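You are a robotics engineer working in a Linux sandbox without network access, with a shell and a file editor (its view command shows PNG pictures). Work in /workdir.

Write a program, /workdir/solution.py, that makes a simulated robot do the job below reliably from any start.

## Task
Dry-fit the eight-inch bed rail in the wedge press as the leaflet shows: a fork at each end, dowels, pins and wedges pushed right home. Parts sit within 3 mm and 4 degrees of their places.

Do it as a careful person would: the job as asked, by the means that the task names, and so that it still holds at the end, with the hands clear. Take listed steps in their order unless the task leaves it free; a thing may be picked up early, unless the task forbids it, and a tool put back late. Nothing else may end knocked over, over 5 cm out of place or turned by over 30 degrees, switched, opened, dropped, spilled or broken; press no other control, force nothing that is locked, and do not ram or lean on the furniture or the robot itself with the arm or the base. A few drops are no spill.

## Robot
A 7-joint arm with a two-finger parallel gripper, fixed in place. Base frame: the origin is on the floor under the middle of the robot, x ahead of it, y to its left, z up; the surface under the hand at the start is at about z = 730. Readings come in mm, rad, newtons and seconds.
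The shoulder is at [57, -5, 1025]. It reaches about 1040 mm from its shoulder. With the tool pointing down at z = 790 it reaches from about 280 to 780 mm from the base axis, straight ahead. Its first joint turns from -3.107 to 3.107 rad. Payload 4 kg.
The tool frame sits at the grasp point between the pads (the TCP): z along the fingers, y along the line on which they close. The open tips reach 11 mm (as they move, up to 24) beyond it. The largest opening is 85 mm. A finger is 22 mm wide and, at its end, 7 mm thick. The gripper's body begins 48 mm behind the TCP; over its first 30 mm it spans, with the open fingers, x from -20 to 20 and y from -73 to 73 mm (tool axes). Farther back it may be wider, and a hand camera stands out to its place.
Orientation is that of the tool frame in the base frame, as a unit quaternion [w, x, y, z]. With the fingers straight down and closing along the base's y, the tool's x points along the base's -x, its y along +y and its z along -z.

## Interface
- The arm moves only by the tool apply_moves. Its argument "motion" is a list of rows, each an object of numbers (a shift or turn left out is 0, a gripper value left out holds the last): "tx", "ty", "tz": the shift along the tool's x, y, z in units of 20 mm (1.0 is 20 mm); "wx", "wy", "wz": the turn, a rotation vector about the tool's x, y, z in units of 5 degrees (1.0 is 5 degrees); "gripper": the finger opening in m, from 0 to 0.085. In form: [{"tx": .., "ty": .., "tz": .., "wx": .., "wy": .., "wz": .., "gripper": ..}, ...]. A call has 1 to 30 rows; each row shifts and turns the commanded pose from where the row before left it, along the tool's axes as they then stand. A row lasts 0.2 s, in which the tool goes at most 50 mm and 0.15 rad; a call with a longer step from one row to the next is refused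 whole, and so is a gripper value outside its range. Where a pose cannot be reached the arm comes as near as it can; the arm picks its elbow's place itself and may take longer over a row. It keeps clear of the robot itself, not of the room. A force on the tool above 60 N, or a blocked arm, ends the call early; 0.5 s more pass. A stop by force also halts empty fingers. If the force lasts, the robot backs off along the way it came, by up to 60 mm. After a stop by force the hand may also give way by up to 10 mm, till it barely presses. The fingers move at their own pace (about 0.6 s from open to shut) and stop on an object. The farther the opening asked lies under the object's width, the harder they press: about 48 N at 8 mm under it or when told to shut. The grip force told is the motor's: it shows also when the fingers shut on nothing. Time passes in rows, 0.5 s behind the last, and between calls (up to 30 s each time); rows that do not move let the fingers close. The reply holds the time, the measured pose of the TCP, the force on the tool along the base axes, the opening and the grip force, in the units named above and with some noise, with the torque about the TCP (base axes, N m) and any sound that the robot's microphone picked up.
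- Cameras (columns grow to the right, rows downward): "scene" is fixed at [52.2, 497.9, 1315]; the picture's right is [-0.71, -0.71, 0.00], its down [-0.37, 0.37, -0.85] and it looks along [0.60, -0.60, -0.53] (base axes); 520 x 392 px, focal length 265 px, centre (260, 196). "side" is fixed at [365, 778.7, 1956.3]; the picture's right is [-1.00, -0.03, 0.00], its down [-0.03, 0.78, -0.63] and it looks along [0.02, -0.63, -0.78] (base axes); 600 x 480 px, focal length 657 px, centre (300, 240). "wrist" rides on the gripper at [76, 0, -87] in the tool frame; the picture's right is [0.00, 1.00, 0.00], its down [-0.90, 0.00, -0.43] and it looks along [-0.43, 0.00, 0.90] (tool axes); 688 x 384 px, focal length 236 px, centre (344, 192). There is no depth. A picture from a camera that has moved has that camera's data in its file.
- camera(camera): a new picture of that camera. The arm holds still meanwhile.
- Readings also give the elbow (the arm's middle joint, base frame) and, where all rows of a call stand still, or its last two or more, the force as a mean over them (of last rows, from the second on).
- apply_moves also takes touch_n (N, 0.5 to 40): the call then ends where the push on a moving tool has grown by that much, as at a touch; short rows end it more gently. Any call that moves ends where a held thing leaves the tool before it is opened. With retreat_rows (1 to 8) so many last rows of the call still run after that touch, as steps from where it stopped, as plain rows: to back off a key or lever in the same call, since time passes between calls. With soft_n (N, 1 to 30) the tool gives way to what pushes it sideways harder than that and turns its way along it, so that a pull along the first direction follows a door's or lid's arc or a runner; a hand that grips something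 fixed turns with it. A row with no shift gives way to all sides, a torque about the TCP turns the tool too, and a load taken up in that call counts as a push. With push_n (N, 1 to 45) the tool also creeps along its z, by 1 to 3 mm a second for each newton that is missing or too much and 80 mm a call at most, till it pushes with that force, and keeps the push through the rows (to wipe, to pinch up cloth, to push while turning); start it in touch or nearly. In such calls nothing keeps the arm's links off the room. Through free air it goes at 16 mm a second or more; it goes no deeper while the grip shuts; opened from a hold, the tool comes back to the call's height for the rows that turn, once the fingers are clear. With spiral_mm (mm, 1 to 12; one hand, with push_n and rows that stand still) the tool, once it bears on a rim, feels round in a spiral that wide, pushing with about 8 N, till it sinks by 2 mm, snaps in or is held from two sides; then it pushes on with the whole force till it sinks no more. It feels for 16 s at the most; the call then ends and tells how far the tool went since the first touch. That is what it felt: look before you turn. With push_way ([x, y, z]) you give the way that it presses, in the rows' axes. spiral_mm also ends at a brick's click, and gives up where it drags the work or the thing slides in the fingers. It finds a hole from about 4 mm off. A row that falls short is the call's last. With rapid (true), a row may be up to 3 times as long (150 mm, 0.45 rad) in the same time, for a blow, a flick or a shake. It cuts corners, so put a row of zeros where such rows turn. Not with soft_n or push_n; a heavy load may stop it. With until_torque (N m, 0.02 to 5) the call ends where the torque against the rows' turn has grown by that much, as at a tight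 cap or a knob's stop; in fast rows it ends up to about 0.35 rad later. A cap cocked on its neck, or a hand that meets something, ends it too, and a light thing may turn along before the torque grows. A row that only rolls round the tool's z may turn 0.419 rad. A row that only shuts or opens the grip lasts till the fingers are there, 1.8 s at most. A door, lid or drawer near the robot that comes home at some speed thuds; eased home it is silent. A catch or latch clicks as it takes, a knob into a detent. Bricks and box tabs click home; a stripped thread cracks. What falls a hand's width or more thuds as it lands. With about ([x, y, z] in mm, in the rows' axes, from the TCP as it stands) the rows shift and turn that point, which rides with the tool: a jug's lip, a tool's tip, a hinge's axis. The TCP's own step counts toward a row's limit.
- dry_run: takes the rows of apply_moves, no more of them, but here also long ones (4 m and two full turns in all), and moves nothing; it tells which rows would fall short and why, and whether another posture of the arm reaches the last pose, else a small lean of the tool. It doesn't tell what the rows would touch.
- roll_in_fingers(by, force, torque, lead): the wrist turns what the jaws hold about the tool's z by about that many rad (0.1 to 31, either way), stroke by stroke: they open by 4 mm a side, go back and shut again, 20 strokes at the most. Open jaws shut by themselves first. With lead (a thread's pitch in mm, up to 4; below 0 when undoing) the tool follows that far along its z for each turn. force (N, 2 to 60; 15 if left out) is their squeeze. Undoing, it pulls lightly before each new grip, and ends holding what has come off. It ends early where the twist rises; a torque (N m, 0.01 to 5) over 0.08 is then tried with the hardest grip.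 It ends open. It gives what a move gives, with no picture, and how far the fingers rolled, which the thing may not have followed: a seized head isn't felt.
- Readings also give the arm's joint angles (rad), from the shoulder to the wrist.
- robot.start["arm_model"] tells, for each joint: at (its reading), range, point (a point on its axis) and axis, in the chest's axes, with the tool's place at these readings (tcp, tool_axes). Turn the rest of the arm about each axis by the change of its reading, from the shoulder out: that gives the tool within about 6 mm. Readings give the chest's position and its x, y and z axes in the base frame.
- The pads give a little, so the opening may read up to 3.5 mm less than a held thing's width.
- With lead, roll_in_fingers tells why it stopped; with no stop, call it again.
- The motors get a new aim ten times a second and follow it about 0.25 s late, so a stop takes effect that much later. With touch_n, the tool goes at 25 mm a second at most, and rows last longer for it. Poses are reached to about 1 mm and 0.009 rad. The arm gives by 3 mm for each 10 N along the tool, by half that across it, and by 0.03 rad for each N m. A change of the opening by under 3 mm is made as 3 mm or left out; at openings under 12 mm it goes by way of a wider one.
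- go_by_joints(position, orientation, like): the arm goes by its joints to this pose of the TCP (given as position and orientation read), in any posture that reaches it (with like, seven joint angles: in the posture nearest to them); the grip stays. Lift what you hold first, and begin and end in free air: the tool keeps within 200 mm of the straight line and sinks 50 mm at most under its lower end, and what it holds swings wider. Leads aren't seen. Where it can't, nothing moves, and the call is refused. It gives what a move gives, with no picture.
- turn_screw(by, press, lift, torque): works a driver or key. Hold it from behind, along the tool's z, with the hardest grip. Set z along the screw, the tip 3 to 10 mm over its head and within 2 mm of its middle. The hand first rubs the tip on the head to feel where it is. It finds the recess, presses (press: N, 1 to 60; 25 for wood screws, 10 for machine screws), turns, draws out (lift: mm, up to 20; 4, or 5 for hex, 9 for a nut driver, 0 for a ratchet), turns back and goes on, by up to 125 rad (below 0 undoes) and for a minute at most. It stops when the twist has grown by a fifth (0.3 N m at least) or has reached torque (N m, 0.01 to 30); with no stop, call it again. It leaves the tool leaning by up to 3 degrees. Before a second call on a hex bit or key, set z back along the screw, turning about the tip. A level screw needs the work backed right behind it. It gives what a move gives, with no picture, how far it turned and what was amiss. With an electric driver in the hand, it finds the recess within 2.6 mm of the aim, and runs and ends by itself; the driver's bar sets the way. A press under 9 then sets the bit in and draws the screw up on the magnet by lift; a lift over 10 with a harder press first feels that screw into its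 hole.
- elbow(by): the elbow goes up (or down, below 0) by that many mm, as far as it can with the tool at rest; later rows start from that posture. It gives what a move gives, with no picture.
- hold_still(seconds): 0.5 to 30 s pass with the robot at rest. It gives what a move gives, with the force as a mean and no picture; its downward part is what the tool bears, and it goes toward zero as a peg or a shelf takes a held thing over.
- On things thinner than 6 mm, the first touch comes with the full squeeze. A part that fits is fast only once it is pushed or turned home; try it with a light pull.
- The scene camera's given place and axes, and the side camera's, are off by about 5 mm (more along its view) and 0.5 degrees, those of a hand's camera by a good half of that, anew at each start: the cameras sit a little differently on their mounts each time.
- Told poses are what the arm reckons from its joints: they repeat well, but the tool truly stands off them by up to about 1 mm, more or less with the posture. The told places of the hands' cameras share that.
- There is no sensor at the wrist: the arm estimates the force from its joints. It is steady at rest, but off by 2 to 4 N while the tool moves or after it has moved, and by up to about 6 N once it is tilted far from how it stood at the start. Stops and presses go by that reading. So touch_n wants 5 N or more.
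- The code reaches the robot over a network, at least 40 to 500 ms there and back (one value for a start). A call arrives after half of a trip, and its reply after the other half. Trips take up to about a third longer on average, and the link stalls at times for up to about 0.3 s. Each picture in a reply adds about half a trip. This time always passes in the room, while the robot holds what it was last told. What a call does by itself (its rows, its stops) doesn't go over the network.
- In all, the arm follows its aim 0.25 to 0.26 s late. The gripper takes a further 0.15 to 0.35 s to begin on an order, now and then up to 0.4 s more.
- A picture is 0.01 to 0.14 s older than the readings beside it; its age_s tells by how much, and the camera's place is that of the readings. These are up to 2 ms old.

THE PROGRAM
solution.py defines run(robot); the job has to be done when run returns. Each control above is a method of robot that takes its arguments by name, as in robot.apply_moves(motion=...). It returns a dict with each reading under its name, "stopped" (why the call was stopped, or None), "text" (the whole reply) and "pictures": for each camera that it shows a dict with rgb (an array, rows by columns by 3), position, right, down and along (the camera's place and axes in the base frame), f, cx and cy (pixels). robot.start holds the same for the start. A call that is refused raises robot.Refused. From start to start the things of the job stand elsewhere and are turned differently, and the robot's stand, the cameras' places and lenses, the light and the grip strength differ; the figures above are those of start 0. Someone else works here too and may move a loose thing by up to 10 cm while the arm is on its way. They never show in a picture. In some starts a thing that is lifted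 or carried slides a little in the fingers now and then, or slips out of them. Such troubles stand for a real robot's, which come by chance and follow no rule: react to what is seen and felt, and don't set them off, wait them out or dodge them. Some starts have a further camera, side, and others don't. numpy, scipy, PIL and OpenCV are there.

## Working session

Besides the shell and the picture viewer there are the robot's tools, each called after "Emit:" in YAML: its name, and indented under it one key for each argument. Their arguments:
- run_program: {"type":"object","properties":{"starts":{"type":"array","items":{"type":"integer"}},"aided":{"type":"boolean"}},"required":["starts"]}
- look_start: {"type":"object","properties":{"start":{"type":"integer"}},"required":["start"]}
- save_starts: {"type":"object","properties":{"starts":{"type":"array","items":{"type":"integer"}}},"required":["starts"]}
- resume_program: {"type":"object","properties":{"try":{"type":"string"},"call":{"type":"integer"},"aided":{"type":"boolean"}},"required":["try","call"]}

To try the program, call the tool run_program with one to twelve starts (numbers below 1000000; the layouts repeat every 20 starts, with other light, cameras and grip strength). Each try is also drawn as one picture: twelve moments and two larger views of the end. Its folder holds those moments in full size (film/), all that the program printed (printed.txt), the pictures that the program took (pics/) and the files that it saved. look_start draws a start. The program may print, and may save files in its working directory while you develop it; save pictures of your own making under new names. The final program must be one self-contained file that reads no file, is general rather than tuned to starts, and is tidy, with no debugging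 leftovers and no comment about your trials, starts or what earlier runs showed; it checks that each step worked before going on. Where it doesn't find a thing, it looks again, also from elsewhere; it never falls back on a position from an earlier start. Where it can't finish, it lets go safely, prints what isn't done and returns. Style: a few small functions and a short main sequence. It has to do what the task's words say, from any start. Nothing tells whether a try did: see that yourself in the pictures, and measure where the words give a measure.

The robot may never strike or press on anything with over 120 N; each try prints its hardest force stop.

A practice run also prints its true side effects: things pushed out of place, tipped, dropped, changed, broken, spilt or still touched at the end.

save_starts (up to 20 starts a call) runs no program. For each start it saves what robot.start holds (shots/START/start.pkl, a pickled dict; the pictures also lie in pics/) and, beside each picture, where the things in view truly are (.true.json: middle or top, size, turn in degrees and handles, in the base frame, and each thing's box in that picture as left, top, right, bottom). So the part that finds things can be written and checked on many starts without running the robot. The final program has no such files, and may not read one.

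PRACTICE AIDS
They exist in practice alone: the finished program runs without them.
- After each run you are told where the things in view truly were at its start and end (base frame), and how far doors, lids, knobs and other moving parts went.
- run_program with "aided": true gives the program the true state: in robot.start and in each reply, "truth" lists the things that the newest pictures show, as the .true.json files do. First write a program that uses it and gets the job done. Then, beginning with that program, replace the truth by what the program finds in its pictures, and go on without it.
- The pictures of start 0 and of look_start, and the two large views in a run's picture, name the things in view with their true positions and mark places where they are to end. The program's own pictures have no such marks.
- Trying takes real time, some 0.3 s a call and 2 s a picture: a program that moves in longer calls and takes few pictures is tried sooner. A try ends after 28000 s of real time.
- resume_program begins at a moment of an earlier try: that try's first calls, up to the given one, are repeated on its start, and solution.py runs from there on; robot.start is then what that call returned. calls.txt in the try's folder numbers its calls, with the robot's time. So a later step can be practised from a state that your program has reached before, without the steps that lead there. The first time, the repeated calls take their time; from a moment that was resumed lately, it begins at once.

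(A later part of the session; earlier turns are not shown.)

Emit:
run_program:
  starts: [630,631,632,633,634,635,636,637,638,639,642,647]

```text
start 630: the program ran to its end; ended at 1228 s after 730 calls; force stops 0; side effects: none; picture: runs/059_start630/film.png
truly, at the start (base frame, mm): wide cherry board middle [395.0, 246.0, 805.0], turned 0.0 degrees; narrow cherry board middle [395.0, 174.0, 773.0], turned 0.0 degrees; shouldered batten middle [254.0, -129.0, 741.0], turned -89.0 degrees; walnut fork middle [314.0, -547.0, 782.0], turned -75.0 degrees; steel pin middle [395.0, -393.0, 755.0], turned -90.0 degrees; red wedge middle [323.0, -62.0, 740.0], turned -115.0 degrees; walnut fork middle [420.0, -541.0, 782.0], turned -84.0 degrees; steel pin middle [395.0, -447.0, 755.0], turned -90.0 degrees; red wedge middle [323.0, -279.0, 740.0], turned 117.0 degrees; fluted dowel middle [248.0, -396.0, 756.0], turned -90.0 degrees; fluted dowel middle [248.0, -440.0, 756.0], turned -90.0 degrees; fluted dowel middle [248.0, -484.0, 756.0], turned -90.0 degrees; fluted dowel middle [292.0, -396.0, 756.0], turned -90.0 degrees; fluted dowel middle [292.0, -440.0, 756.0], turned -90.0 degrees; fluted dowel middle [292.0, -484.0, 756.0], turned -90.0 degrees
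truly, at the end (base frame, mm): wide cherry board middle [417.0, -116.0, 815.0], turned -90.0 degrees; narrow cherry board middle [417.0, -116.0, 916.0], turned -90.0 degrees; shouldered batten middle [417.0, -115.0, 976.0], turned -90.0 degrees; walnut fork middle [417.0, -243.0, 913.0], turned -90.0 degrees; steel pin middle [410.0, 58.0, 1003.0], turned -90.0 degrees; red wedge middle [416.0, 53.0, 997.0], turned 90.0 degrees; walnut fork middle [417.0, 14.0, 913.0], turned 90.0 degrees; steel pin middle [410.0, -288.0, 1003.0], turned -90.0 degrees; red wedge middle [417.0, -283.0, 997.0], turned -90.0 degrees; fluted dowel middle [417.0, -236.0, 881.0], turned 60.0 degrees; fluted dowel middle [417.0, -188.0, 881.0], turned 151.0 degrees; fluted dowel middle [417.0, -140.0, 881.0], turned -91.0 degrees; fluted dowel middle [417.0, 4.0, 881.0], turned -102.0 degrees; fluted dowel middle [417.0, -44.0, 881.0], turned -151.0 degrees; fluted dowel middle [417.0, -92.0, 881.0], turned -90.0 degrees; rail leaflet middle [586.0, -520.0, 863.0], turned -90.0 degrees
Trying again: the arm was stopped on its way: stopped in row 8: the held thing left the tool; the commanded pose is now the measured one.
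Trying again: the arm was stopped on its way: stopped in row 5: the held thing left the tool; the commanded pose is now the measured one.

start 631: the program ran to its end; ended at 893 s after 611 calls; force stops 0; side effects: none; picture: runs/059_start631/film.png
truly, at the start (base frame, mm): wide cherry board middle [445.0, 346.0, 805.0], turned 0.0 degrees; narrow cherry board middle [624.0, 44.0, 765.0], turned 83.0 degrees; shouldered batten middle [276.0, 28.0, 741.0], turned -89.0 degrees; walnut fork middle [366.0, -439.0, 782.0], turned -84.0 degrees; steel pin middle [445.0, -294.0, 755.0], turned -90.0 degrees; red wedge middle [348.0, 143.0, 740.0], turned 117.0 degrees; walnut fork middle [431.0, -414.0, 782.0], turned -94.0 degrees; steel pin middle [445.0, -347.0, 755.0], turned -90.0 degrees; red wedge middle [358.0, -168.0, 740.0], turned -114.0 degrees; fluted dowel middle [298.0, -296.0, 756.0], turned -90.0 degrees; fluted dowel middle [298.0, -340.0, 756.0], turned -90.0 degrees; fluted dowel middle [298.0, -384.0, 756.0], turned -90.0 degrees; fluted dowel middle [342.0, -296.0, 756.0], turned -90.0 degrees; fluted dowel middle [342.0, -340.0, 756.0], turned -90.0 degrees; fluted dowel middle [342.0, -384.0, 756.0], turned -90.0 degrees
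truly, at the end (base frame, mm): wide cherry board middle [467.0, -14.0, 815.0], turned -90.0 degrees; narrow cherry board middle [467.0, -14.0, 916.0], turned -90.0 degrees; shouldered batten middle [467.0, -14.0, 976.0], turned 90.0 degrees; walnut fork middle [467.0, -143.0, 913.0], turned -90.0 degrees; steel pin middle [460.0, 158.0, 1003.0], turned -90.0 degrees; red wedge middle [468.0, -183.0, 997.0], turned -90.0 degrees; walnut fork middle [467.0, 114.0, 913.0], turned 90.0 degrees; steel pin middle [461.0, -188.0, 1003.0], turned -90.0 degrees; red wedge middle [466.0, 153.0, 997.0], turned 90.0 degrees; fluted dowel middle [467.0, -134.0, 881.0], turned 61.0 degrees; fluted dowel middle [467.0, -86.0, 881.0], turned -30.0 degrees; fluted dowel middle [467.0, -38.0, 881.0], turned -90.0 degrees; fluted dowel middle [467.0, 106.0, 881.0], turned -60.0 degrees; fluted dowel middle [467.0, 58.0, 881.0], turned -151.0 degrees; fluted dowel middle [467.0, 10.0, 881.0], turned 60.0 degrees; rail leaflet middle [643.0, -421.0, 863.0], turned -89.0 degrees

start 632: the program ran to its end; ended at 1228 s after 652 calls; force stops 2, the hardest at 60 N; side effects: none; picture: runs/059_start632/film.png
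truly, at the start (base frame, mm): wide cherry board middle [701.0, -70.0, 805.0], turned -45.0 degrees; narrow cherry board middle [587.0, -400.0, 765.0], turned -127.0 degrees; shouldered batten middle [331.0, -194.0, 741.0], turned -135.0 degrees; walnut fork middle [138.0, -610.0, 782.0], turned -142.0 degrees; steel pin middle [249.0, -522.0, 755.0], turned -135.0 degrees; red wedge middle [418.0, -246.0, 740.0], turned 54.0 degrees; walnut fork middle [189.0, -656.0, 782.0], turned -133.0 degrees; steel pin middle [211.0, -560.0, 755.0], turned -135.0 degrees; red wedge middle [316.0, -333.0, 740.0], turned 24.0 degrees; fluted dowel middle [143.0, -420.0, 756.0], turned -135.0 degrees; fluted dowel middle [112.0, -451.0, 756.0], turned -135.0 degrees; fluted dowel middle [81.0, -482.0, 756.0], turned -135.0 degrees; fluted dowel middle [174.0, -451.0, 756.0], turned -135.0 degrees; fluted dowel middle [143.0, -482.0, 756.0], turned -135.0 degrees; fluted dowel middle [112.0, -513.0, 756.0], turned -135.0 degrees
truly, at the end (base frame, mm): wide cherry board middle [460.0, -341.0, 815.0], turned 45.0 degrees; narrow cherry board middle [461.0, -341.0, 916.0], turned -135.0 degrees; shouldered batten middle [460.0, -341.0, 976.0], turned -135.0 degrees; walnut fork middle [552.0, -250.0, 913.0], turned 45.0 degrees; steel pin middle [334.0, -458.0, 1003.0], turned -135.0 degrees; red wedge middle [580.0, -222.0, 997.0], turned 45.0 degrees; walnut fork middle [369.0, -432.0, 913.0], turned 45.0 degrees; steel pin middle [578.0, -214.0, 1003.0], turned -135.0 degrees; red wedge middle [342.0, -460.0, 997.0], turned -135.0 degrees; fluted dowel middle [375.0, -426.0, 881.0], turned -15.0 degrees; fluted dowel middle [409.0, -392.0, 881.0], turned -75.0 degrees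; fluted dowel middle [477.0, -324.0, 881.0], turned -76.0 degrees; fluted dowel middle [545.0, -256.0, 881.0], turned 165.0 degrees; fluted dowel middle [511.0, -290.0, 881.0], turned 165.0 degrees; fluted dowel middle [443.0, -358.0, 881.0], turned -15.0 degrees; rail leaflet middle [279.0, -766.0, 863.0], turned -135.0 degrees
Trying again: the fork has slid too far in the fingers.

start 633: the program ran to its end; ended at 1690 s after 1026 calls; force stops 0; side effects: none; picture: runs/059_start633/film.png
truly, at the start (base frame, mm): wide cherry board middle [445.0, 296.0, 805.0], turned 0.0 degrees; narrow cherry board middle [445.0, 224.0, 773.0], turned 0.0 degrees; shouldered batten middle [304.0, -29.0, 741.0], turned -88.0 degrees; walnut fork middle [433.0, -501.0, 782.0], turned -107.0 degrees; steel pin middle [445.0, -343.0, 755.0], turned -90.0 degrees; red wedge middle [369.0, -131.0, 740.0], turned -74.0 degrees; walnut fork middle [498.0, -449.0, 782.0], turned -14.0 degrees; steel pin middle [445.0, -397.0, 755.0], turned -90.0 degrees; red wedge middle [379.0, -242.0, 740.0], turned 66.0 degrees; fluted dowel middle [298.0, -346.0, 756.0], turned -90.0 degrees; fluted dowel middle [298.0, -390.0, 756.0], turned -90.0 degrees; fluted dowel middle [298.0, -434.0, 756.0], turned -90.0 degrees; fluted dowel middle [342.0, -346.0, 756.0], turned -90.0 degrees; fluted dowel middle [342.0, -390.0, 756.0], turned -90.0 degrees; fluted dowel middle [342.0, -434.0, 756.0], turned -90.0 degrees
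truly, at the end (base frame, mm): wide cherry board middle [467.0, -65.0, 815.0], turned -90.0 degrees; narrow cherry board middle [467.0, -65.0, 916.0], turned -90.0 degrees; shouldered batten middle [467.0, -66.0, 976.0], turned -90.0 degrees; walnut fork middle [467.0, -194.0, 913.0], turned -90.0 degrees; steel pin middle [460.0, 108.0, 1003.0], turned -90.0 degrees; red wedge middle [467.0, -233.0, 997.0], turned -90.0 degrees; walnut fork middle [467.0, 62.0, 913.0], turned 90.0 degrees; steel pin middle [461.0, -238.0, 1003.0], turned 89.0 degrees; red wedge middle [467.0, 103.0, 997.0], turned 90.0 degrees; fluted dowel middle [467.0, -41.0, 881.0], turned -165.0 degrees; fluted dowel middle [467.0, 55.0, 881.0], turned -151.0 degrees; fluted dowel middle [467.0, 7.0, 881.0], turned -90.0 degrees; fluted dowel middle [467.0, -185.0, 881.0], turned 168.0 degrees; fluted dowel middle [467.0, -137.0, 881.0], turned 3.0 degrees; fluted dowel middle [467.0, -89.0, 881.0], turned -90.0 degrees; rail leaflet middle [646.0, -496.0, 863.0], turned -90.0 degrees
Trying again: the arm was stopped on its way: stopped in row 8: the held thing left the tool; the commanded pose is now the measured one.
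Trying again: the arm was stopped on its way: stopped in row 8: the held thing left the tool; the commanded pose is now the measured one.
Trying again: the arm was stopped on its way: stopped in row 1: the held thing left the tool; the commanded pose is now the measured one.

start 634: the program ran to its end; ended at 1066 s after 664 calls; force stops 2, the hardest at 60 N; side effects: none; picture: runs/059_start634/film.png
truly, at the start (base frame, mm): wide cherry board middle [395.0, 346.0, 805.0], turned 0.0 degrees; narrow cherry board middle [395.0, 274.0, 773.0], turned 0.0 degrees; shouldered batten middle [255.0, -39.0, 741.0], turned -90.0 degrees; walnut fork middle [355.0, -417.0, 782.0], turned -69.0 degrees; steel pin middle [395.0, -294.0, 755.0], turned -90.0 degrees; red wedge middle [315.0, 76.0, 740.0], turned 80.0 degrees; walnut fork middle [444.0, -406.0, 782.0], turned -78.0 degrees; steel pin middle [395.0, -347.0, 755.0], turned -90.0 degrees; red wedge middle [314.0, -55.0, 740.0], turned 81.0 degrees; fluted dowel middle [292.0, -296.0, 756.0], turned -90.0 degrees; fluted dowel middle [292.0, -340.0, 756.0], turned -90.0 degrees; fluted dowel middle [292.0, -384.0, 756.0], turned -90.0 degrees
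truly, at the end (base frame, mm): wide cherry board middle [417.0, -14.0, 815.0], turned -90.0 degrees; narrow cherry board middle [417.0, -15.0, 916.0], turned -90.0 degrees; shouldered batten middle [417.0, -15.0, 976.0], turned -90.0 degrees; walnut fork middle [417.0, 115.0, 913.0], turned 90.0 degrees; steel pin middle [410.0, 158.0, 1003.0], turned -90.0 degrees; red wedge middle [418.0, -183.0, 997.0], turned -90.0 degrees; walnut fork middle [417.0, -143.0, 913.0], turned -90.0 degrees; steel pin middle [410.0, -188.0, 1003.0], turned 83.0 degrees; red wedge middle [416.0, 153.0, 997.0], turned 90.0 degrees; fluted dowel middle [417.0, 105.0, 881.0], turned -60.0 degrees; fluted dowel middle [417.0, 57.0, 881.0], turned -152.0 degrees; fluted dowel middle [417.0, 9.0, 881.0], turned -1.0 degrees; rail leaflet middle [591.0, -435.0, 863.0], turned -91.0 degrees

start 635: the program ran to its end; ended at 1024 s after 670 calls; force stops 1, the hardest at 60 N; side effects: none; picture: runs/059_start635/film.png
truly, at the start (base frame, mm): wide cherry board middle [395.0, 296.0, 805.0], turned 0.0 degrees; narrow cherry board middle [395.0, 224.0, 773.0], turned 0.0 degrees; shouldered batten middle [229.0, -52.0, 741.0], turned -87.0 degrees; walnut fork middle [381.0, -471.0, 782.0], turned -129.0 degrees; steel pin middle [395.0, -343.0, 755.0], turned -90.0 degrees; red wedge middle [317.0, -19.0, 740.0], turned -55.0 degrees; walnut fork middle [451.0, -497.0, 782.0], turned -101.0 degrees; steel pin middle [395.0, -397.0, 755.0], turned -90.0 degrees; red wedge middle [313.0, -209.0, 740.0], turned 100.0 degrees; fluted dowel middle [248.0, -346.0, 756.0], turned -90.0 degrees; fluted dowel middle [248.0, -390.0, 756.0], turned -90.0 degrees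; fluted dowel middle [248.0, -434.0, 756.0], turned -90.0 degrees; fluted dowel middle [292.0, -346.0, 756.0], turned -90.0 degrees; fluted dowel middle [292.0, -390.0, 756.0], turned -90.0 degrees; fluted dowel middle [292.0, -434.0, 756.0], turned -90.0 degrees
truly, at the end (base frame, mm): wide cherry board middle [417.0, -66.0, 815.0], turned -90.0 degrees; narrow cherry board middle [417.0, -66.0, 916.0], turned -90.0 degrees; shouldered batten middle [418.0, -66.0, 976.0], turned -90.0 degrees; walnut fork middle [417.0, 64.0, 913.0], turned 90.0 degrees; steel pin middle [410.0, 108.0, 1003.0], turned -90.0 degrees; red wedge middle [417.0, -233.0, 997.0], turned -90.0 degrees; walnut fork middle [417.0, -195.0, 913.0], turned -90.0 degrees; steel pin middle [410.0, -238.0, 1003.0], turned -90.0 degrees; red wedge middle [417.0, 103.0, 997.0], turned 90.0 degrees; fluted dowel middle [417.0, -186.0, 881.0], turned 60.0 degrees; fluted dowel middle [417.0, -138.0, 881.0], turned -172.0 degrees; fluted dowel middle [417.0, -90.0, 881.0], turned -89.0 degrees; fluted dowel middle [417.0, 54.0, 881.0], turned -60.0 degrees; fluted dowel middle [417.0, 6.0, 881.0], turned -150.0 degrees; fluted dowel middle [417.0, -42.0, 881.0], turned -44.0 degrees; rail leaflet middle [595.0, -528.0, 863.0], turned -90.0 degrees

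start 636: the program ran to its end; ended at 856 s after 595 calls; force stops 0; side effects: none; picture: runs/059_start636/film.png
truly, at the start (base frame, mm): wide cherry board middle [445.0, 296.0, 805.0], turned 0.0 degrees; narrow cherry board middle [445.0, 224.0, 773.0], turned 0.0 degrees; shouldered batten middle [285.0, -69.0, 741.0], turned -93.0 degrees; walnut fork middle [423.0, -490.0, 782.0], turned -18.0 degrees; steel pin middle [445.0, -344.0, 755.0], turned -90.0 degrees; red wedge middle [353.0, -4.0, 740.0], turned -85.0 degrees; walnut fork middle [493.0, -449.0, 782.0], turned -67.0 degrees; steel pin middle [445.0, -397.0, 755.0], turned -90.0 degrees; red wedge middle [355.0, -193.0, 740.0], turned -83.0 degrees; fluted dowel middle [298.0, -346.0, 756.0], turned -90.0 degrees; fluted dowel middle [298.0, -390.0, 756.0], turned -90.0 degrees; fluted dowel middle [298.0, -434.0, 756.0], turned -90.0 degrees; fluted dowel middle [342.0, -346.0, 756.0], turned -90.0 degrees; fluted dowel middle [342.0, -390.0, 756.0], turned -90.0 degrees; fluted dowel middle [342.0, -434.0, 756.0], turned -90.0 degrees
truly, at the end (base frame, mm): wide cherry board middle [467.0, -65.0, 815.0], turned -90.0 degrees; narrow cherry board middle [467.0, -65.0, 916.0], turned -90.0 degrees; shouldered batten middle [467.0, -65.0, 976.0], turned -90.0 degrees; walnut fork middle [467.0, -194.0, 913.0], turned -90.0 degrees; steel pin middle [460.0, 107.0, 1003.0], turned -90.0 degrees; red wedge middle [467.0, 103.0, 997.0], turned 90.0 degrees; walnut fork middle [467.0, 65.0, 913.0], turned 90.0 degrees; steel pin middle [460.0, -238.0, 1003.0], turned -90.0 degrees; red wedge middle [468.0, -233.0, 997.0], turned -90.0 degrees; fluted dowel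 middle [467.0, -185.0, 881.0], turned 60.0 degrees; fluted dowel middle [467.0, -137.0, 881.0], turned -30.0 degrees; fluted dowel middle [467.0, -89.0, 881.0], turned -90.0 degrees; fluted dowel middle [467.0, 55.0, 881.0], turned -61.0 degrees; fluted dowel middle [467.0, 7.0, 881.0], turned -151.0 degrees; fluted dowel middle [467.0, -41.0, 881.0], turned -90.0 degrees; rail leaflet middle [646.0, -523.0, 863.0], turned -91.0 degrees

start 637: the program ran to its end; ended at 944 s after 671 calls; force stops 0; side effects: none; picture: runs/059_start637/film.png
truly, at the start (base frame, mm): wide cherry board middle [595.0, -247.0, 805.0], turned -45.0 degrees; narrow cherry board middle [544.0, -298.0, 773.0], turned -45.0 degrees; shouldered batten middle [242.0, -391.0, 741.0], turned -131.0 degrees; walnut fork middle [-8.0, -782.0, 782.0], turned -126.0 degrees; steel pin middle [143.0, -699.0, 755.0], turned -135.0 degrees; red wedge middle [372.0, -366.0, 740.0], turned 46.0 degrees; walnut fork middle [97.0, -808.0, 782.0], turned -125.0 degrees; steel pin middle [105.0, -736.0, 755.0], turned -135.0 degrees; red wedge middle [236.0, -494.0, 740.0], turned -138.0 degrees; fluted dowel middle [37.0, -597.0, 756.0], turned -135.0 degrees; fluted dowel middle [6.0, -628.0, 756.0], turned -135.0 degrees; fluted dowel middle [-25.0, -659.0, 756.0], turned -135.0 degrees; fluted dowel middle [68.0, -628.0, 756.0], turned -135.0 degrees; fluted dowel middle [37.0, -659.0, 756.0], turned -135.0 degrees; fluted dowel middle [6.0, -690.0, 756.0], turned -135.0 degrees
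truly, at the end (base frame, mm): wide cherry board middle [356.0, -517.0, 815.0], turned -135.0 degrees; narrow cherry board middle [356.0, -516.0, 916.0], turned -135.0 degrees; shouldered batten middle [355.0, -518.0, 976.0], turned -135.0 degrees; walnut fork middle [446.0, -426.0, 913.0], turned 45.0 degrees; steel pin middle [473.0, -391.0, 1003.0], turned -135.0 degrees; red wedge middle [237.0, -637.0, 997.0], turned -135.0 degrees; walnut fork middle [265.0, -608.0, 913.0], turned -135.0 degrees; steel pin middle [229.0, -635.0, 1003.0], turned -135.0 degrees; red wedge middle [474.0, -399.0, 997.0], turned 45.0 degrees; fluted dowel middle [271.0, -602.0, 881.0], turned 15.0 degrees; fluted dowel middle [305.0, -568.0, 881.0], turned -76.0 degrees; fluted dowel middle [339.0, -534.0, 881.0], turned -135.0 degrees; fluted dowel middle [440.0, -432.0, 881.0], turned -66.0 degrees; fluted dowel middle [407.0, -466.0, 881.0], turned 164.0 degrees; fluted dowel middle [373.0, -500.0, 881.0], turned -135.0 degrees

start 638: the program ran to its end; ended at 917 s after 652 calls; force stops 0; side effects: none; picture: runs/059_start638/film.png
truly, at the start (base frame, mm): wide cherry board middle [495.0, 296.0, 805.0], turned 0.0 degrees; narrow cherry board middle [604.0, 88.0, 765.0], turned -72.0 degrees; shouldered batten middle [355.0, -47.0, 741.0], turned -91.0 degrees; walnut fork middle [400.0, -501.0, 782.0], turned -77.0 degrees; steel pin middle [495.0, -344.0, 755.0], turned -90.0 degrees; red wedge middle [416.0, 52.0, 740.0], turned 97.0 degrees; walnut fork middle [470.0, -485.0, 782.0], turned -86.0 degrees; steel pin middle [495.0, -397.0, 755.0], turned -90.0 degrees; red wedge middle [410.0, -161.0, 740.0], turned -84.0 degrees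; fluted dowel middle [348.0, -346.0, 756.0], turned -90.0 degrees; fluted dowel middle [348.0, -390.0, 756.0], turned -90.0 degrees; fluted dowel middle [348.0, -434.0, 756.0], turned -90.0 degrees; fluted dowel middle [392.0, -346.0, 756.0], turned -90.0 degrees; fluted dowel middle [392.0, -390.0, 756.0], turned -90.0 degrees; fluted dowel middle [392.0, -434.0, 756.0], turned -90.0 degrees
truly, at the end (base frame, mm): wide cherry board middle [517.0, -66.0, 815.0], turned -90.0 degrees; narrow cherry board middle [517.0, -66.0, 916.0], turned -90.0 degrees; shouldered batten middle [517.0, -66.0, 976.0], turned -90.0 degrees; walnut fork middle [517.0, -195.0, 913.0], turned -90.0 degrees; steel pin middle [511.0, 107.0, 1003.0], turned -90.0 degrees; red wedge middle [517.0, -233.0, 997.0], turned -90.0 degrees; walnut fork middle [517.0, 64.0, 913.0], turned 90.0 degrees; steel pin middle [510.0, -238.0, 1003.0], turned -90.0 degrees; red wedge middle [518.0, 103.0, 997.0], turned 90.0 degrees; fluted dowel middle [517.0, -186.0, 881.0], turned 60.0 degrees; fluted dowel middle [517.0, -138.0, 881.0], turned -30.0 degrees; fluted dowel middle [517.0, -90.0, 881.0], turned -90.0 degrees; fluted dowel middle [517.0, 54.0, 881.0], turned -60.0 degrees; fluted dowel middle [517.0, 6.0, 881.0], turned -150.0 degrees; fluted dowel middle [517.0, -42.0, 881.0], turned -90.0 degrees; rail leaflet middle [689.0, -495.0, 863.0], turned -90.0 degrees
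Trying again: the arm was stopped on its way: stopped in row 1: the held thing left the tool; the commanded pose is now the measured one.

start 639: the program ran to its end; ended at 923 s after 660 calls; force stops 1, the hardest at 60 N; side effects: none; picture: runs/059_start639/film.png
truly, at the start (base frame, mm): wide cherry board middle [701.0, -70.0, 805.0], turned -45.0 degrees; narrow cherry board middle [650.0, -121.0, 773.0], turned -45.0 degrees; shouldered batten middle [331.0, -217.0, 741.0], turned -134.0 degrees; walnut fork middle [110.0, -619.0, 782.0], turned -142.0 degrees; steel pin middle [249.0, -522.0, 755.0], turned -135.0 degrees; red wedge middle [417.0, -233.0, 740.0], turned -158.0 degrees; walnut fork middle [209.0, -621.0, 782.0], turned -135.0 degrees; steel pin middle [211.0, -560.0, 755.0], turned -135.0 degrees; red wedge middle [282.0, -377.0, 740.0], turned -93.0 degrees; fluted dowel middle [143.0, -420.0, 756.0], turned -135.0 degrees; fluted dowel middle [112.0, -451.0, 756.0], turned -135.0 degrees; fluted dowel middle [81.0, -482.0, 756.0], turned -135.0 degrees; fluted dowel middle [174.0, -451.0, 756.0], turned -135.0 degrees; fluted dowel middle [143.0, -482.0, 756.0], turned -135.0 degrees; fluted dowel middle [112.0, -513.0, 756.0], turned -135.0 degrees
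truly, at the end (base frame, mm): wide cherry board middle [462.0, -340.0, 815.0], turned 45.0 degrees; narrow cherry board middle [462.0, -340.0, 916.0], turned 45.0 degrees; shouldered batten middle [462.0, -340.0, 976.0], turned -135.0 degrees; walnut fork middle [553.0, -249.0, 913.0], turned 45.0 degrees; steel pin middle [578.0, -214.0, 1003.0], turned 52.0 degrees; red wedge middle [580.0, -222.0, 997.0], turned 45.0 degrees; walnut fork middle [370.0, -432.0, 913.0], turned -135.0 degrees; steel pin middle [335.0, -458.0, 1003.0], turned -135.0 degrees; red wedge middle [343.0, -460.0, 997.0], turned -135.0 degrees; rail leaflet middle [293.0, -757.0, 863.0], turned -136.0 degrees

start 642: the program ran to its end; ended at 1151 s after 649 calls; force stops 0; side effects: none; picture: runs/059_start642/film.png
truly, at the start (base frame, mm): wide cherry board middle [701.0, -70.0, 805.0], turned -45.0 degrees; narrow cherry board middle [650.0, -121.0, 773.0], turned -45.0 degrees; shouldered batten middle [349.0, -193.0, 741.0], turned -135.0 degrees; walnut fork middle [106.0, -602.0, 782.0], turned -115.0 degrees; steel pin middle [249.0, -522.0, 755.0], turned -135.0 degrees; red wedge middle [463.0, -169.0, 740.0], turned 25.0 degrees; walnut fork middle [176.0, -664.0, 782.0], turned -133.0 degrees; steel pin middle [211.0, -560.0, 755.0], turned -135.0 degrees; red wedge middle [277.0, -351.0, 740.0], turned -140.0 degrees; fluted dowel middle [143.0, -420.0, 756.0], turned -135.0 degrees; fluted dowel middle [112.0, -451.0, 756.0], turned -135.0 degrees; fluted dowel middle [81.0, -482.0, 756.0], turned -135.0 degrees; fluted dowel middle [174.0, -451.0, 756.0], turned -135.0 degrees; fluted dowel middle [143.0, -482.0, 756.0], turned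 -135.0 degrees; fluted dowel middle [112.0, -513.0, 756.0], turned -135.0 degrees
truly, at the end (base frame, mm): wide cherry board middle [462.0, -340.0, 815.0], turned 45.0 degrees; narrow cherry board middle [462.0, -340.0, 916.0], turned 45.0 degrees; shouldered batten middle [461.0, -342.0, 976.0], turned -135.0 degrees; walnut fork middle [552.0, -250.0, 913.0], turned 45.0 degrees; steel pin middle [579.0, -214.0, 1003.0], turned -135.0 degrees; red wedge middle [343.0, -460.0, 997.0], turned -135.0 degrees; walnut fork middle [370.0, -432.0, 913.0], turned -135.0 degrees; steel pin middle [335.0, -458.0, 1003.0], turned -135.0 degrees; red wedge middle [580.0, -223.0, 997.0], turned 45.0 degrees; fluted dowel middle [377.0, -425.0, 881.0], turned -15.0 degrees; fluted dowel middle [411.0, -391.0, 881.0], turned -75.0 degrees; fluted dowel middle [479.0, -323.0, 881.0], turned -76.0 degrees; fluted dowel middle [546.0, -255.0, 881.0], turned 165.0 degrees; fluted dowel middle [512.0, -289.0, 881.0], turned 165.0 degrees; fluted dowel middle [445.0, -357.0, 881.0], turned -15.0 degrees; rail leaflet middle [278.0, -764.0, 863.0], turned -135.0 degrees
Trying again: the wedge is not where it was.

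start 647: the program ran to its end; ended at 1158 s after 680 calls; force stops 0; side effects: none; picture: runs/059_start647/film.png
truly, at the start (base frame, mm): wide cherry board middle [445.0, 346.0, 805.0], turned 0.0 degrees; narrow cherry board middle [445.0, 274.0, 773.0], turned 0.0 degrees; shouldered batten middle [289.0, -13.0, 741.0], turned -86.0 degrees; walnut fork middle [404.0, -446.0, 782.0], turned -108.0 degrees; steel pin middle [445.0, -294.0, 755.0], turned -90.0 degrees; red wedge middle [378.0, 71.0, 740.0], turned 123.0 degrees; walnut fork middle [474.0, -461.0, 782.0], turned -102.0 degrees; steel pin middle [445.0, -347.0, 755.0], turned -90.0 degrees; red wedge middle [360.0, -153.0, 740.0], turned -82.0 degrees; fluted dowel middle [298.0, -296.0, 756.0], turned -90.0 degrees; fluted dowel middle [298.0, -340.0, 756.0], turned -90.0 degrees; fluted dowel middle [298.0, -384.0, 756.0], turned -90.0 degrees; fluted dowel middle [342.0, -296.0, 756.0], turned -90.0 degrees; fluted dowel middle [342.0, -340.0, 756.0], turned -90.0 degrees; fluted dowel middle [342.0, -384.0, 756.0], turned -90.0 degrees
truly, at the end (base frame, mm): wide cherry board middle [467.0, -16.0, 815.0], turned -90.0 degrees; narrow cherry board middle [467.0, -17.0, 916.0], turned -90.0 degrees; shouldered batten middle [467.0, -15.0, 976.0], turned -90.0 degrees; walnut fork middle [467.0, -144.0, 913.0], turned -90.0 degrees; steel pin middle [461.0, 157.0, 1003.0], turned -90.0 degrees; red wedge middle [466.0, 153.0, 997.0], turned 90.0 degrees; walnut fork middle [467.0, 114.0, 913.0], turned 90.0 degrees; steel pin middle [460.0, -188.0, 1003.0], turned -90.0 degrees; red wedge middle [468.0, -183.0, 997.0], turned -90.0 degrees; fluted dowel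 middle [467.0, -136.0, 881.0], turned 62.0 degrees; fluted dowel middle [467.0, -88.0, 881.0], turned -31.0 degrees; fluted dowel middle [467.0, -40.0, 881.0], turned -90.0 degrees; fluted dowel middle [467.0, 104.0, 881.0], turned -60.0 degrees; fluted dowel middle [467.0, 56.0, 881.0], turned -151.0 degrees; fluted dowel middle [467.0, 8.0, 881.0], turned 89.0 degrees; rail leaflet middle [639.0, -445.0, 863.0], turned -90.0 degrees
```

```bash
cd /workdir && cmp solution.py final_059.py && echo same && wc -l solution.py && python3 -m py_compile solution.py && echo compiles && grep -nE "open\(|pickle|truth|#D|imwrite|np\.load|np\.save" solution.py | head; ls runs | grep 059; ls runs/059_start639; for s in 630 631 632 633 634 635 636 637 638 639 642 647; do echo "== $s"; cat runs/059_start$s/printed.txt | head -20; done
```

```text
same
1593 solution.py
compiles
059_start630
059_start631
059_start632
059_start633
059_start634
059_start635
059_start636
059_start637
059_start638
059_start639
059_start642
059_start647
calls.txt
film
film.png
pics
printed.txt
solution.py
== 630
Trying again: the arm was stopped on its way: stopped in row 8: the held thing left the tool; the commanded pose is now the measured one.
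Trying again: the arm was stopped on its way: stopped in row 5: the held thing left the tool; the commanded pose is now the measured one.
== 631
== 632
Trying again: the fork has slid too far in the fingers.
== 633
Trying again: the arm was stopped on its way: stopped in row 8: the held thing left the tool; the commanded pose is now the measured one.
Trying again: the arm was stopped on its way: stopped in row 8: the held thing left the tool; the commanded pose is now the measured one.
Trying again: the arm was stopped on its way: stopped in row 1: the held thing left the tool; the commanded pose is now the measured one.
== 634
== 635
== 636
== 637
== 638
Trying again: the arm was stopped on its way: stopped in row 1: the held thing left the tool; the commanded pose is now the measured one.
== 639
== 642
Trying again: the wedge is not where it was.
== 647
```

View /workdir/runs/059_start639/film.png

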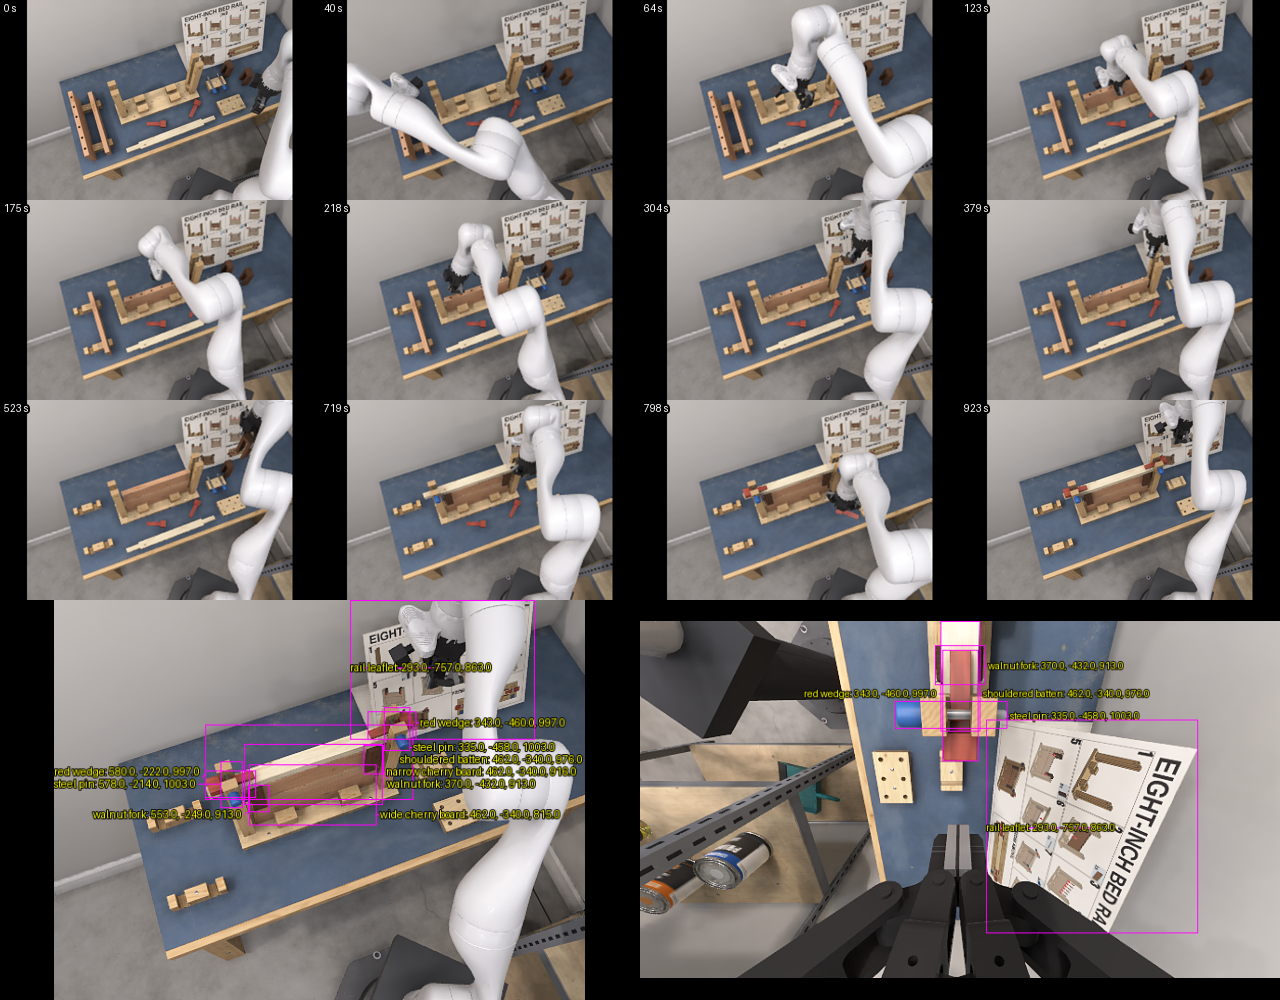

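View /workdir/runs/059_start634/film.png

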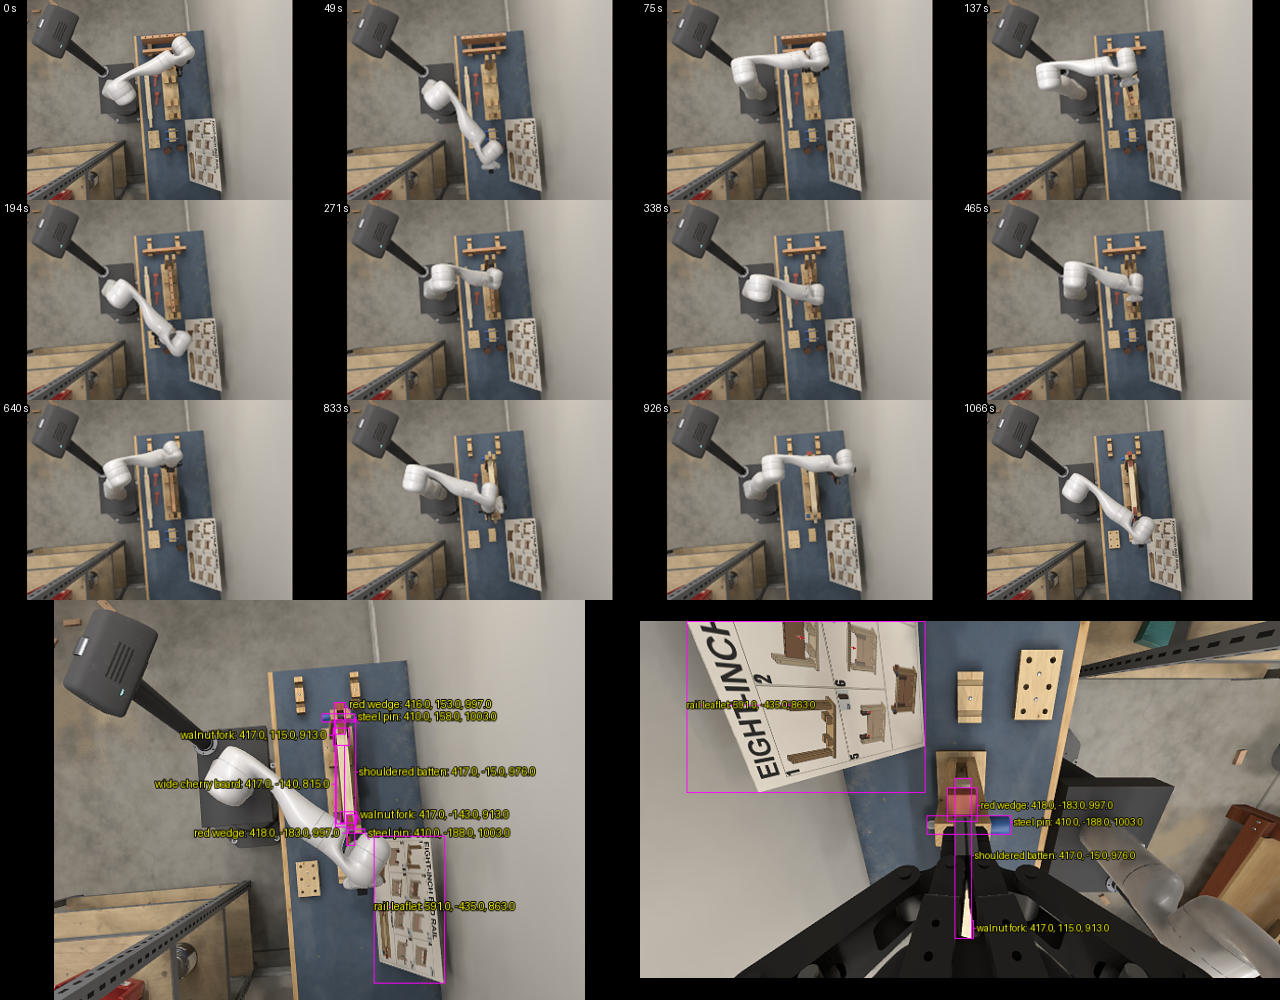

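```bash
cd /workdir && for s in 632 634 635 639; do echo "== $s"; grep -niE "stop|force" runs/059_start$s/calls.txt | head -20; done; head -5 runs/059_start639/calls.txt; ls runs/059_start639/film; ls runs/059_start639/pics | wc -l
```

```text
== 632
== 634
== 635
== 639
1 1.4 s apply_moves
2 3.7 s go_by_joints
3 3.8 s camera
4 6.1 s apply_moves
5 8.3 s apply_moves
00_0s.png
01_40s.png
02_64s.png
03_123s.png
04_175s.png
05_218s.png
06_304s.png
07_379s.png
08_523s.png
09_719s.png
10_798s.png
11_923s.png
262
```

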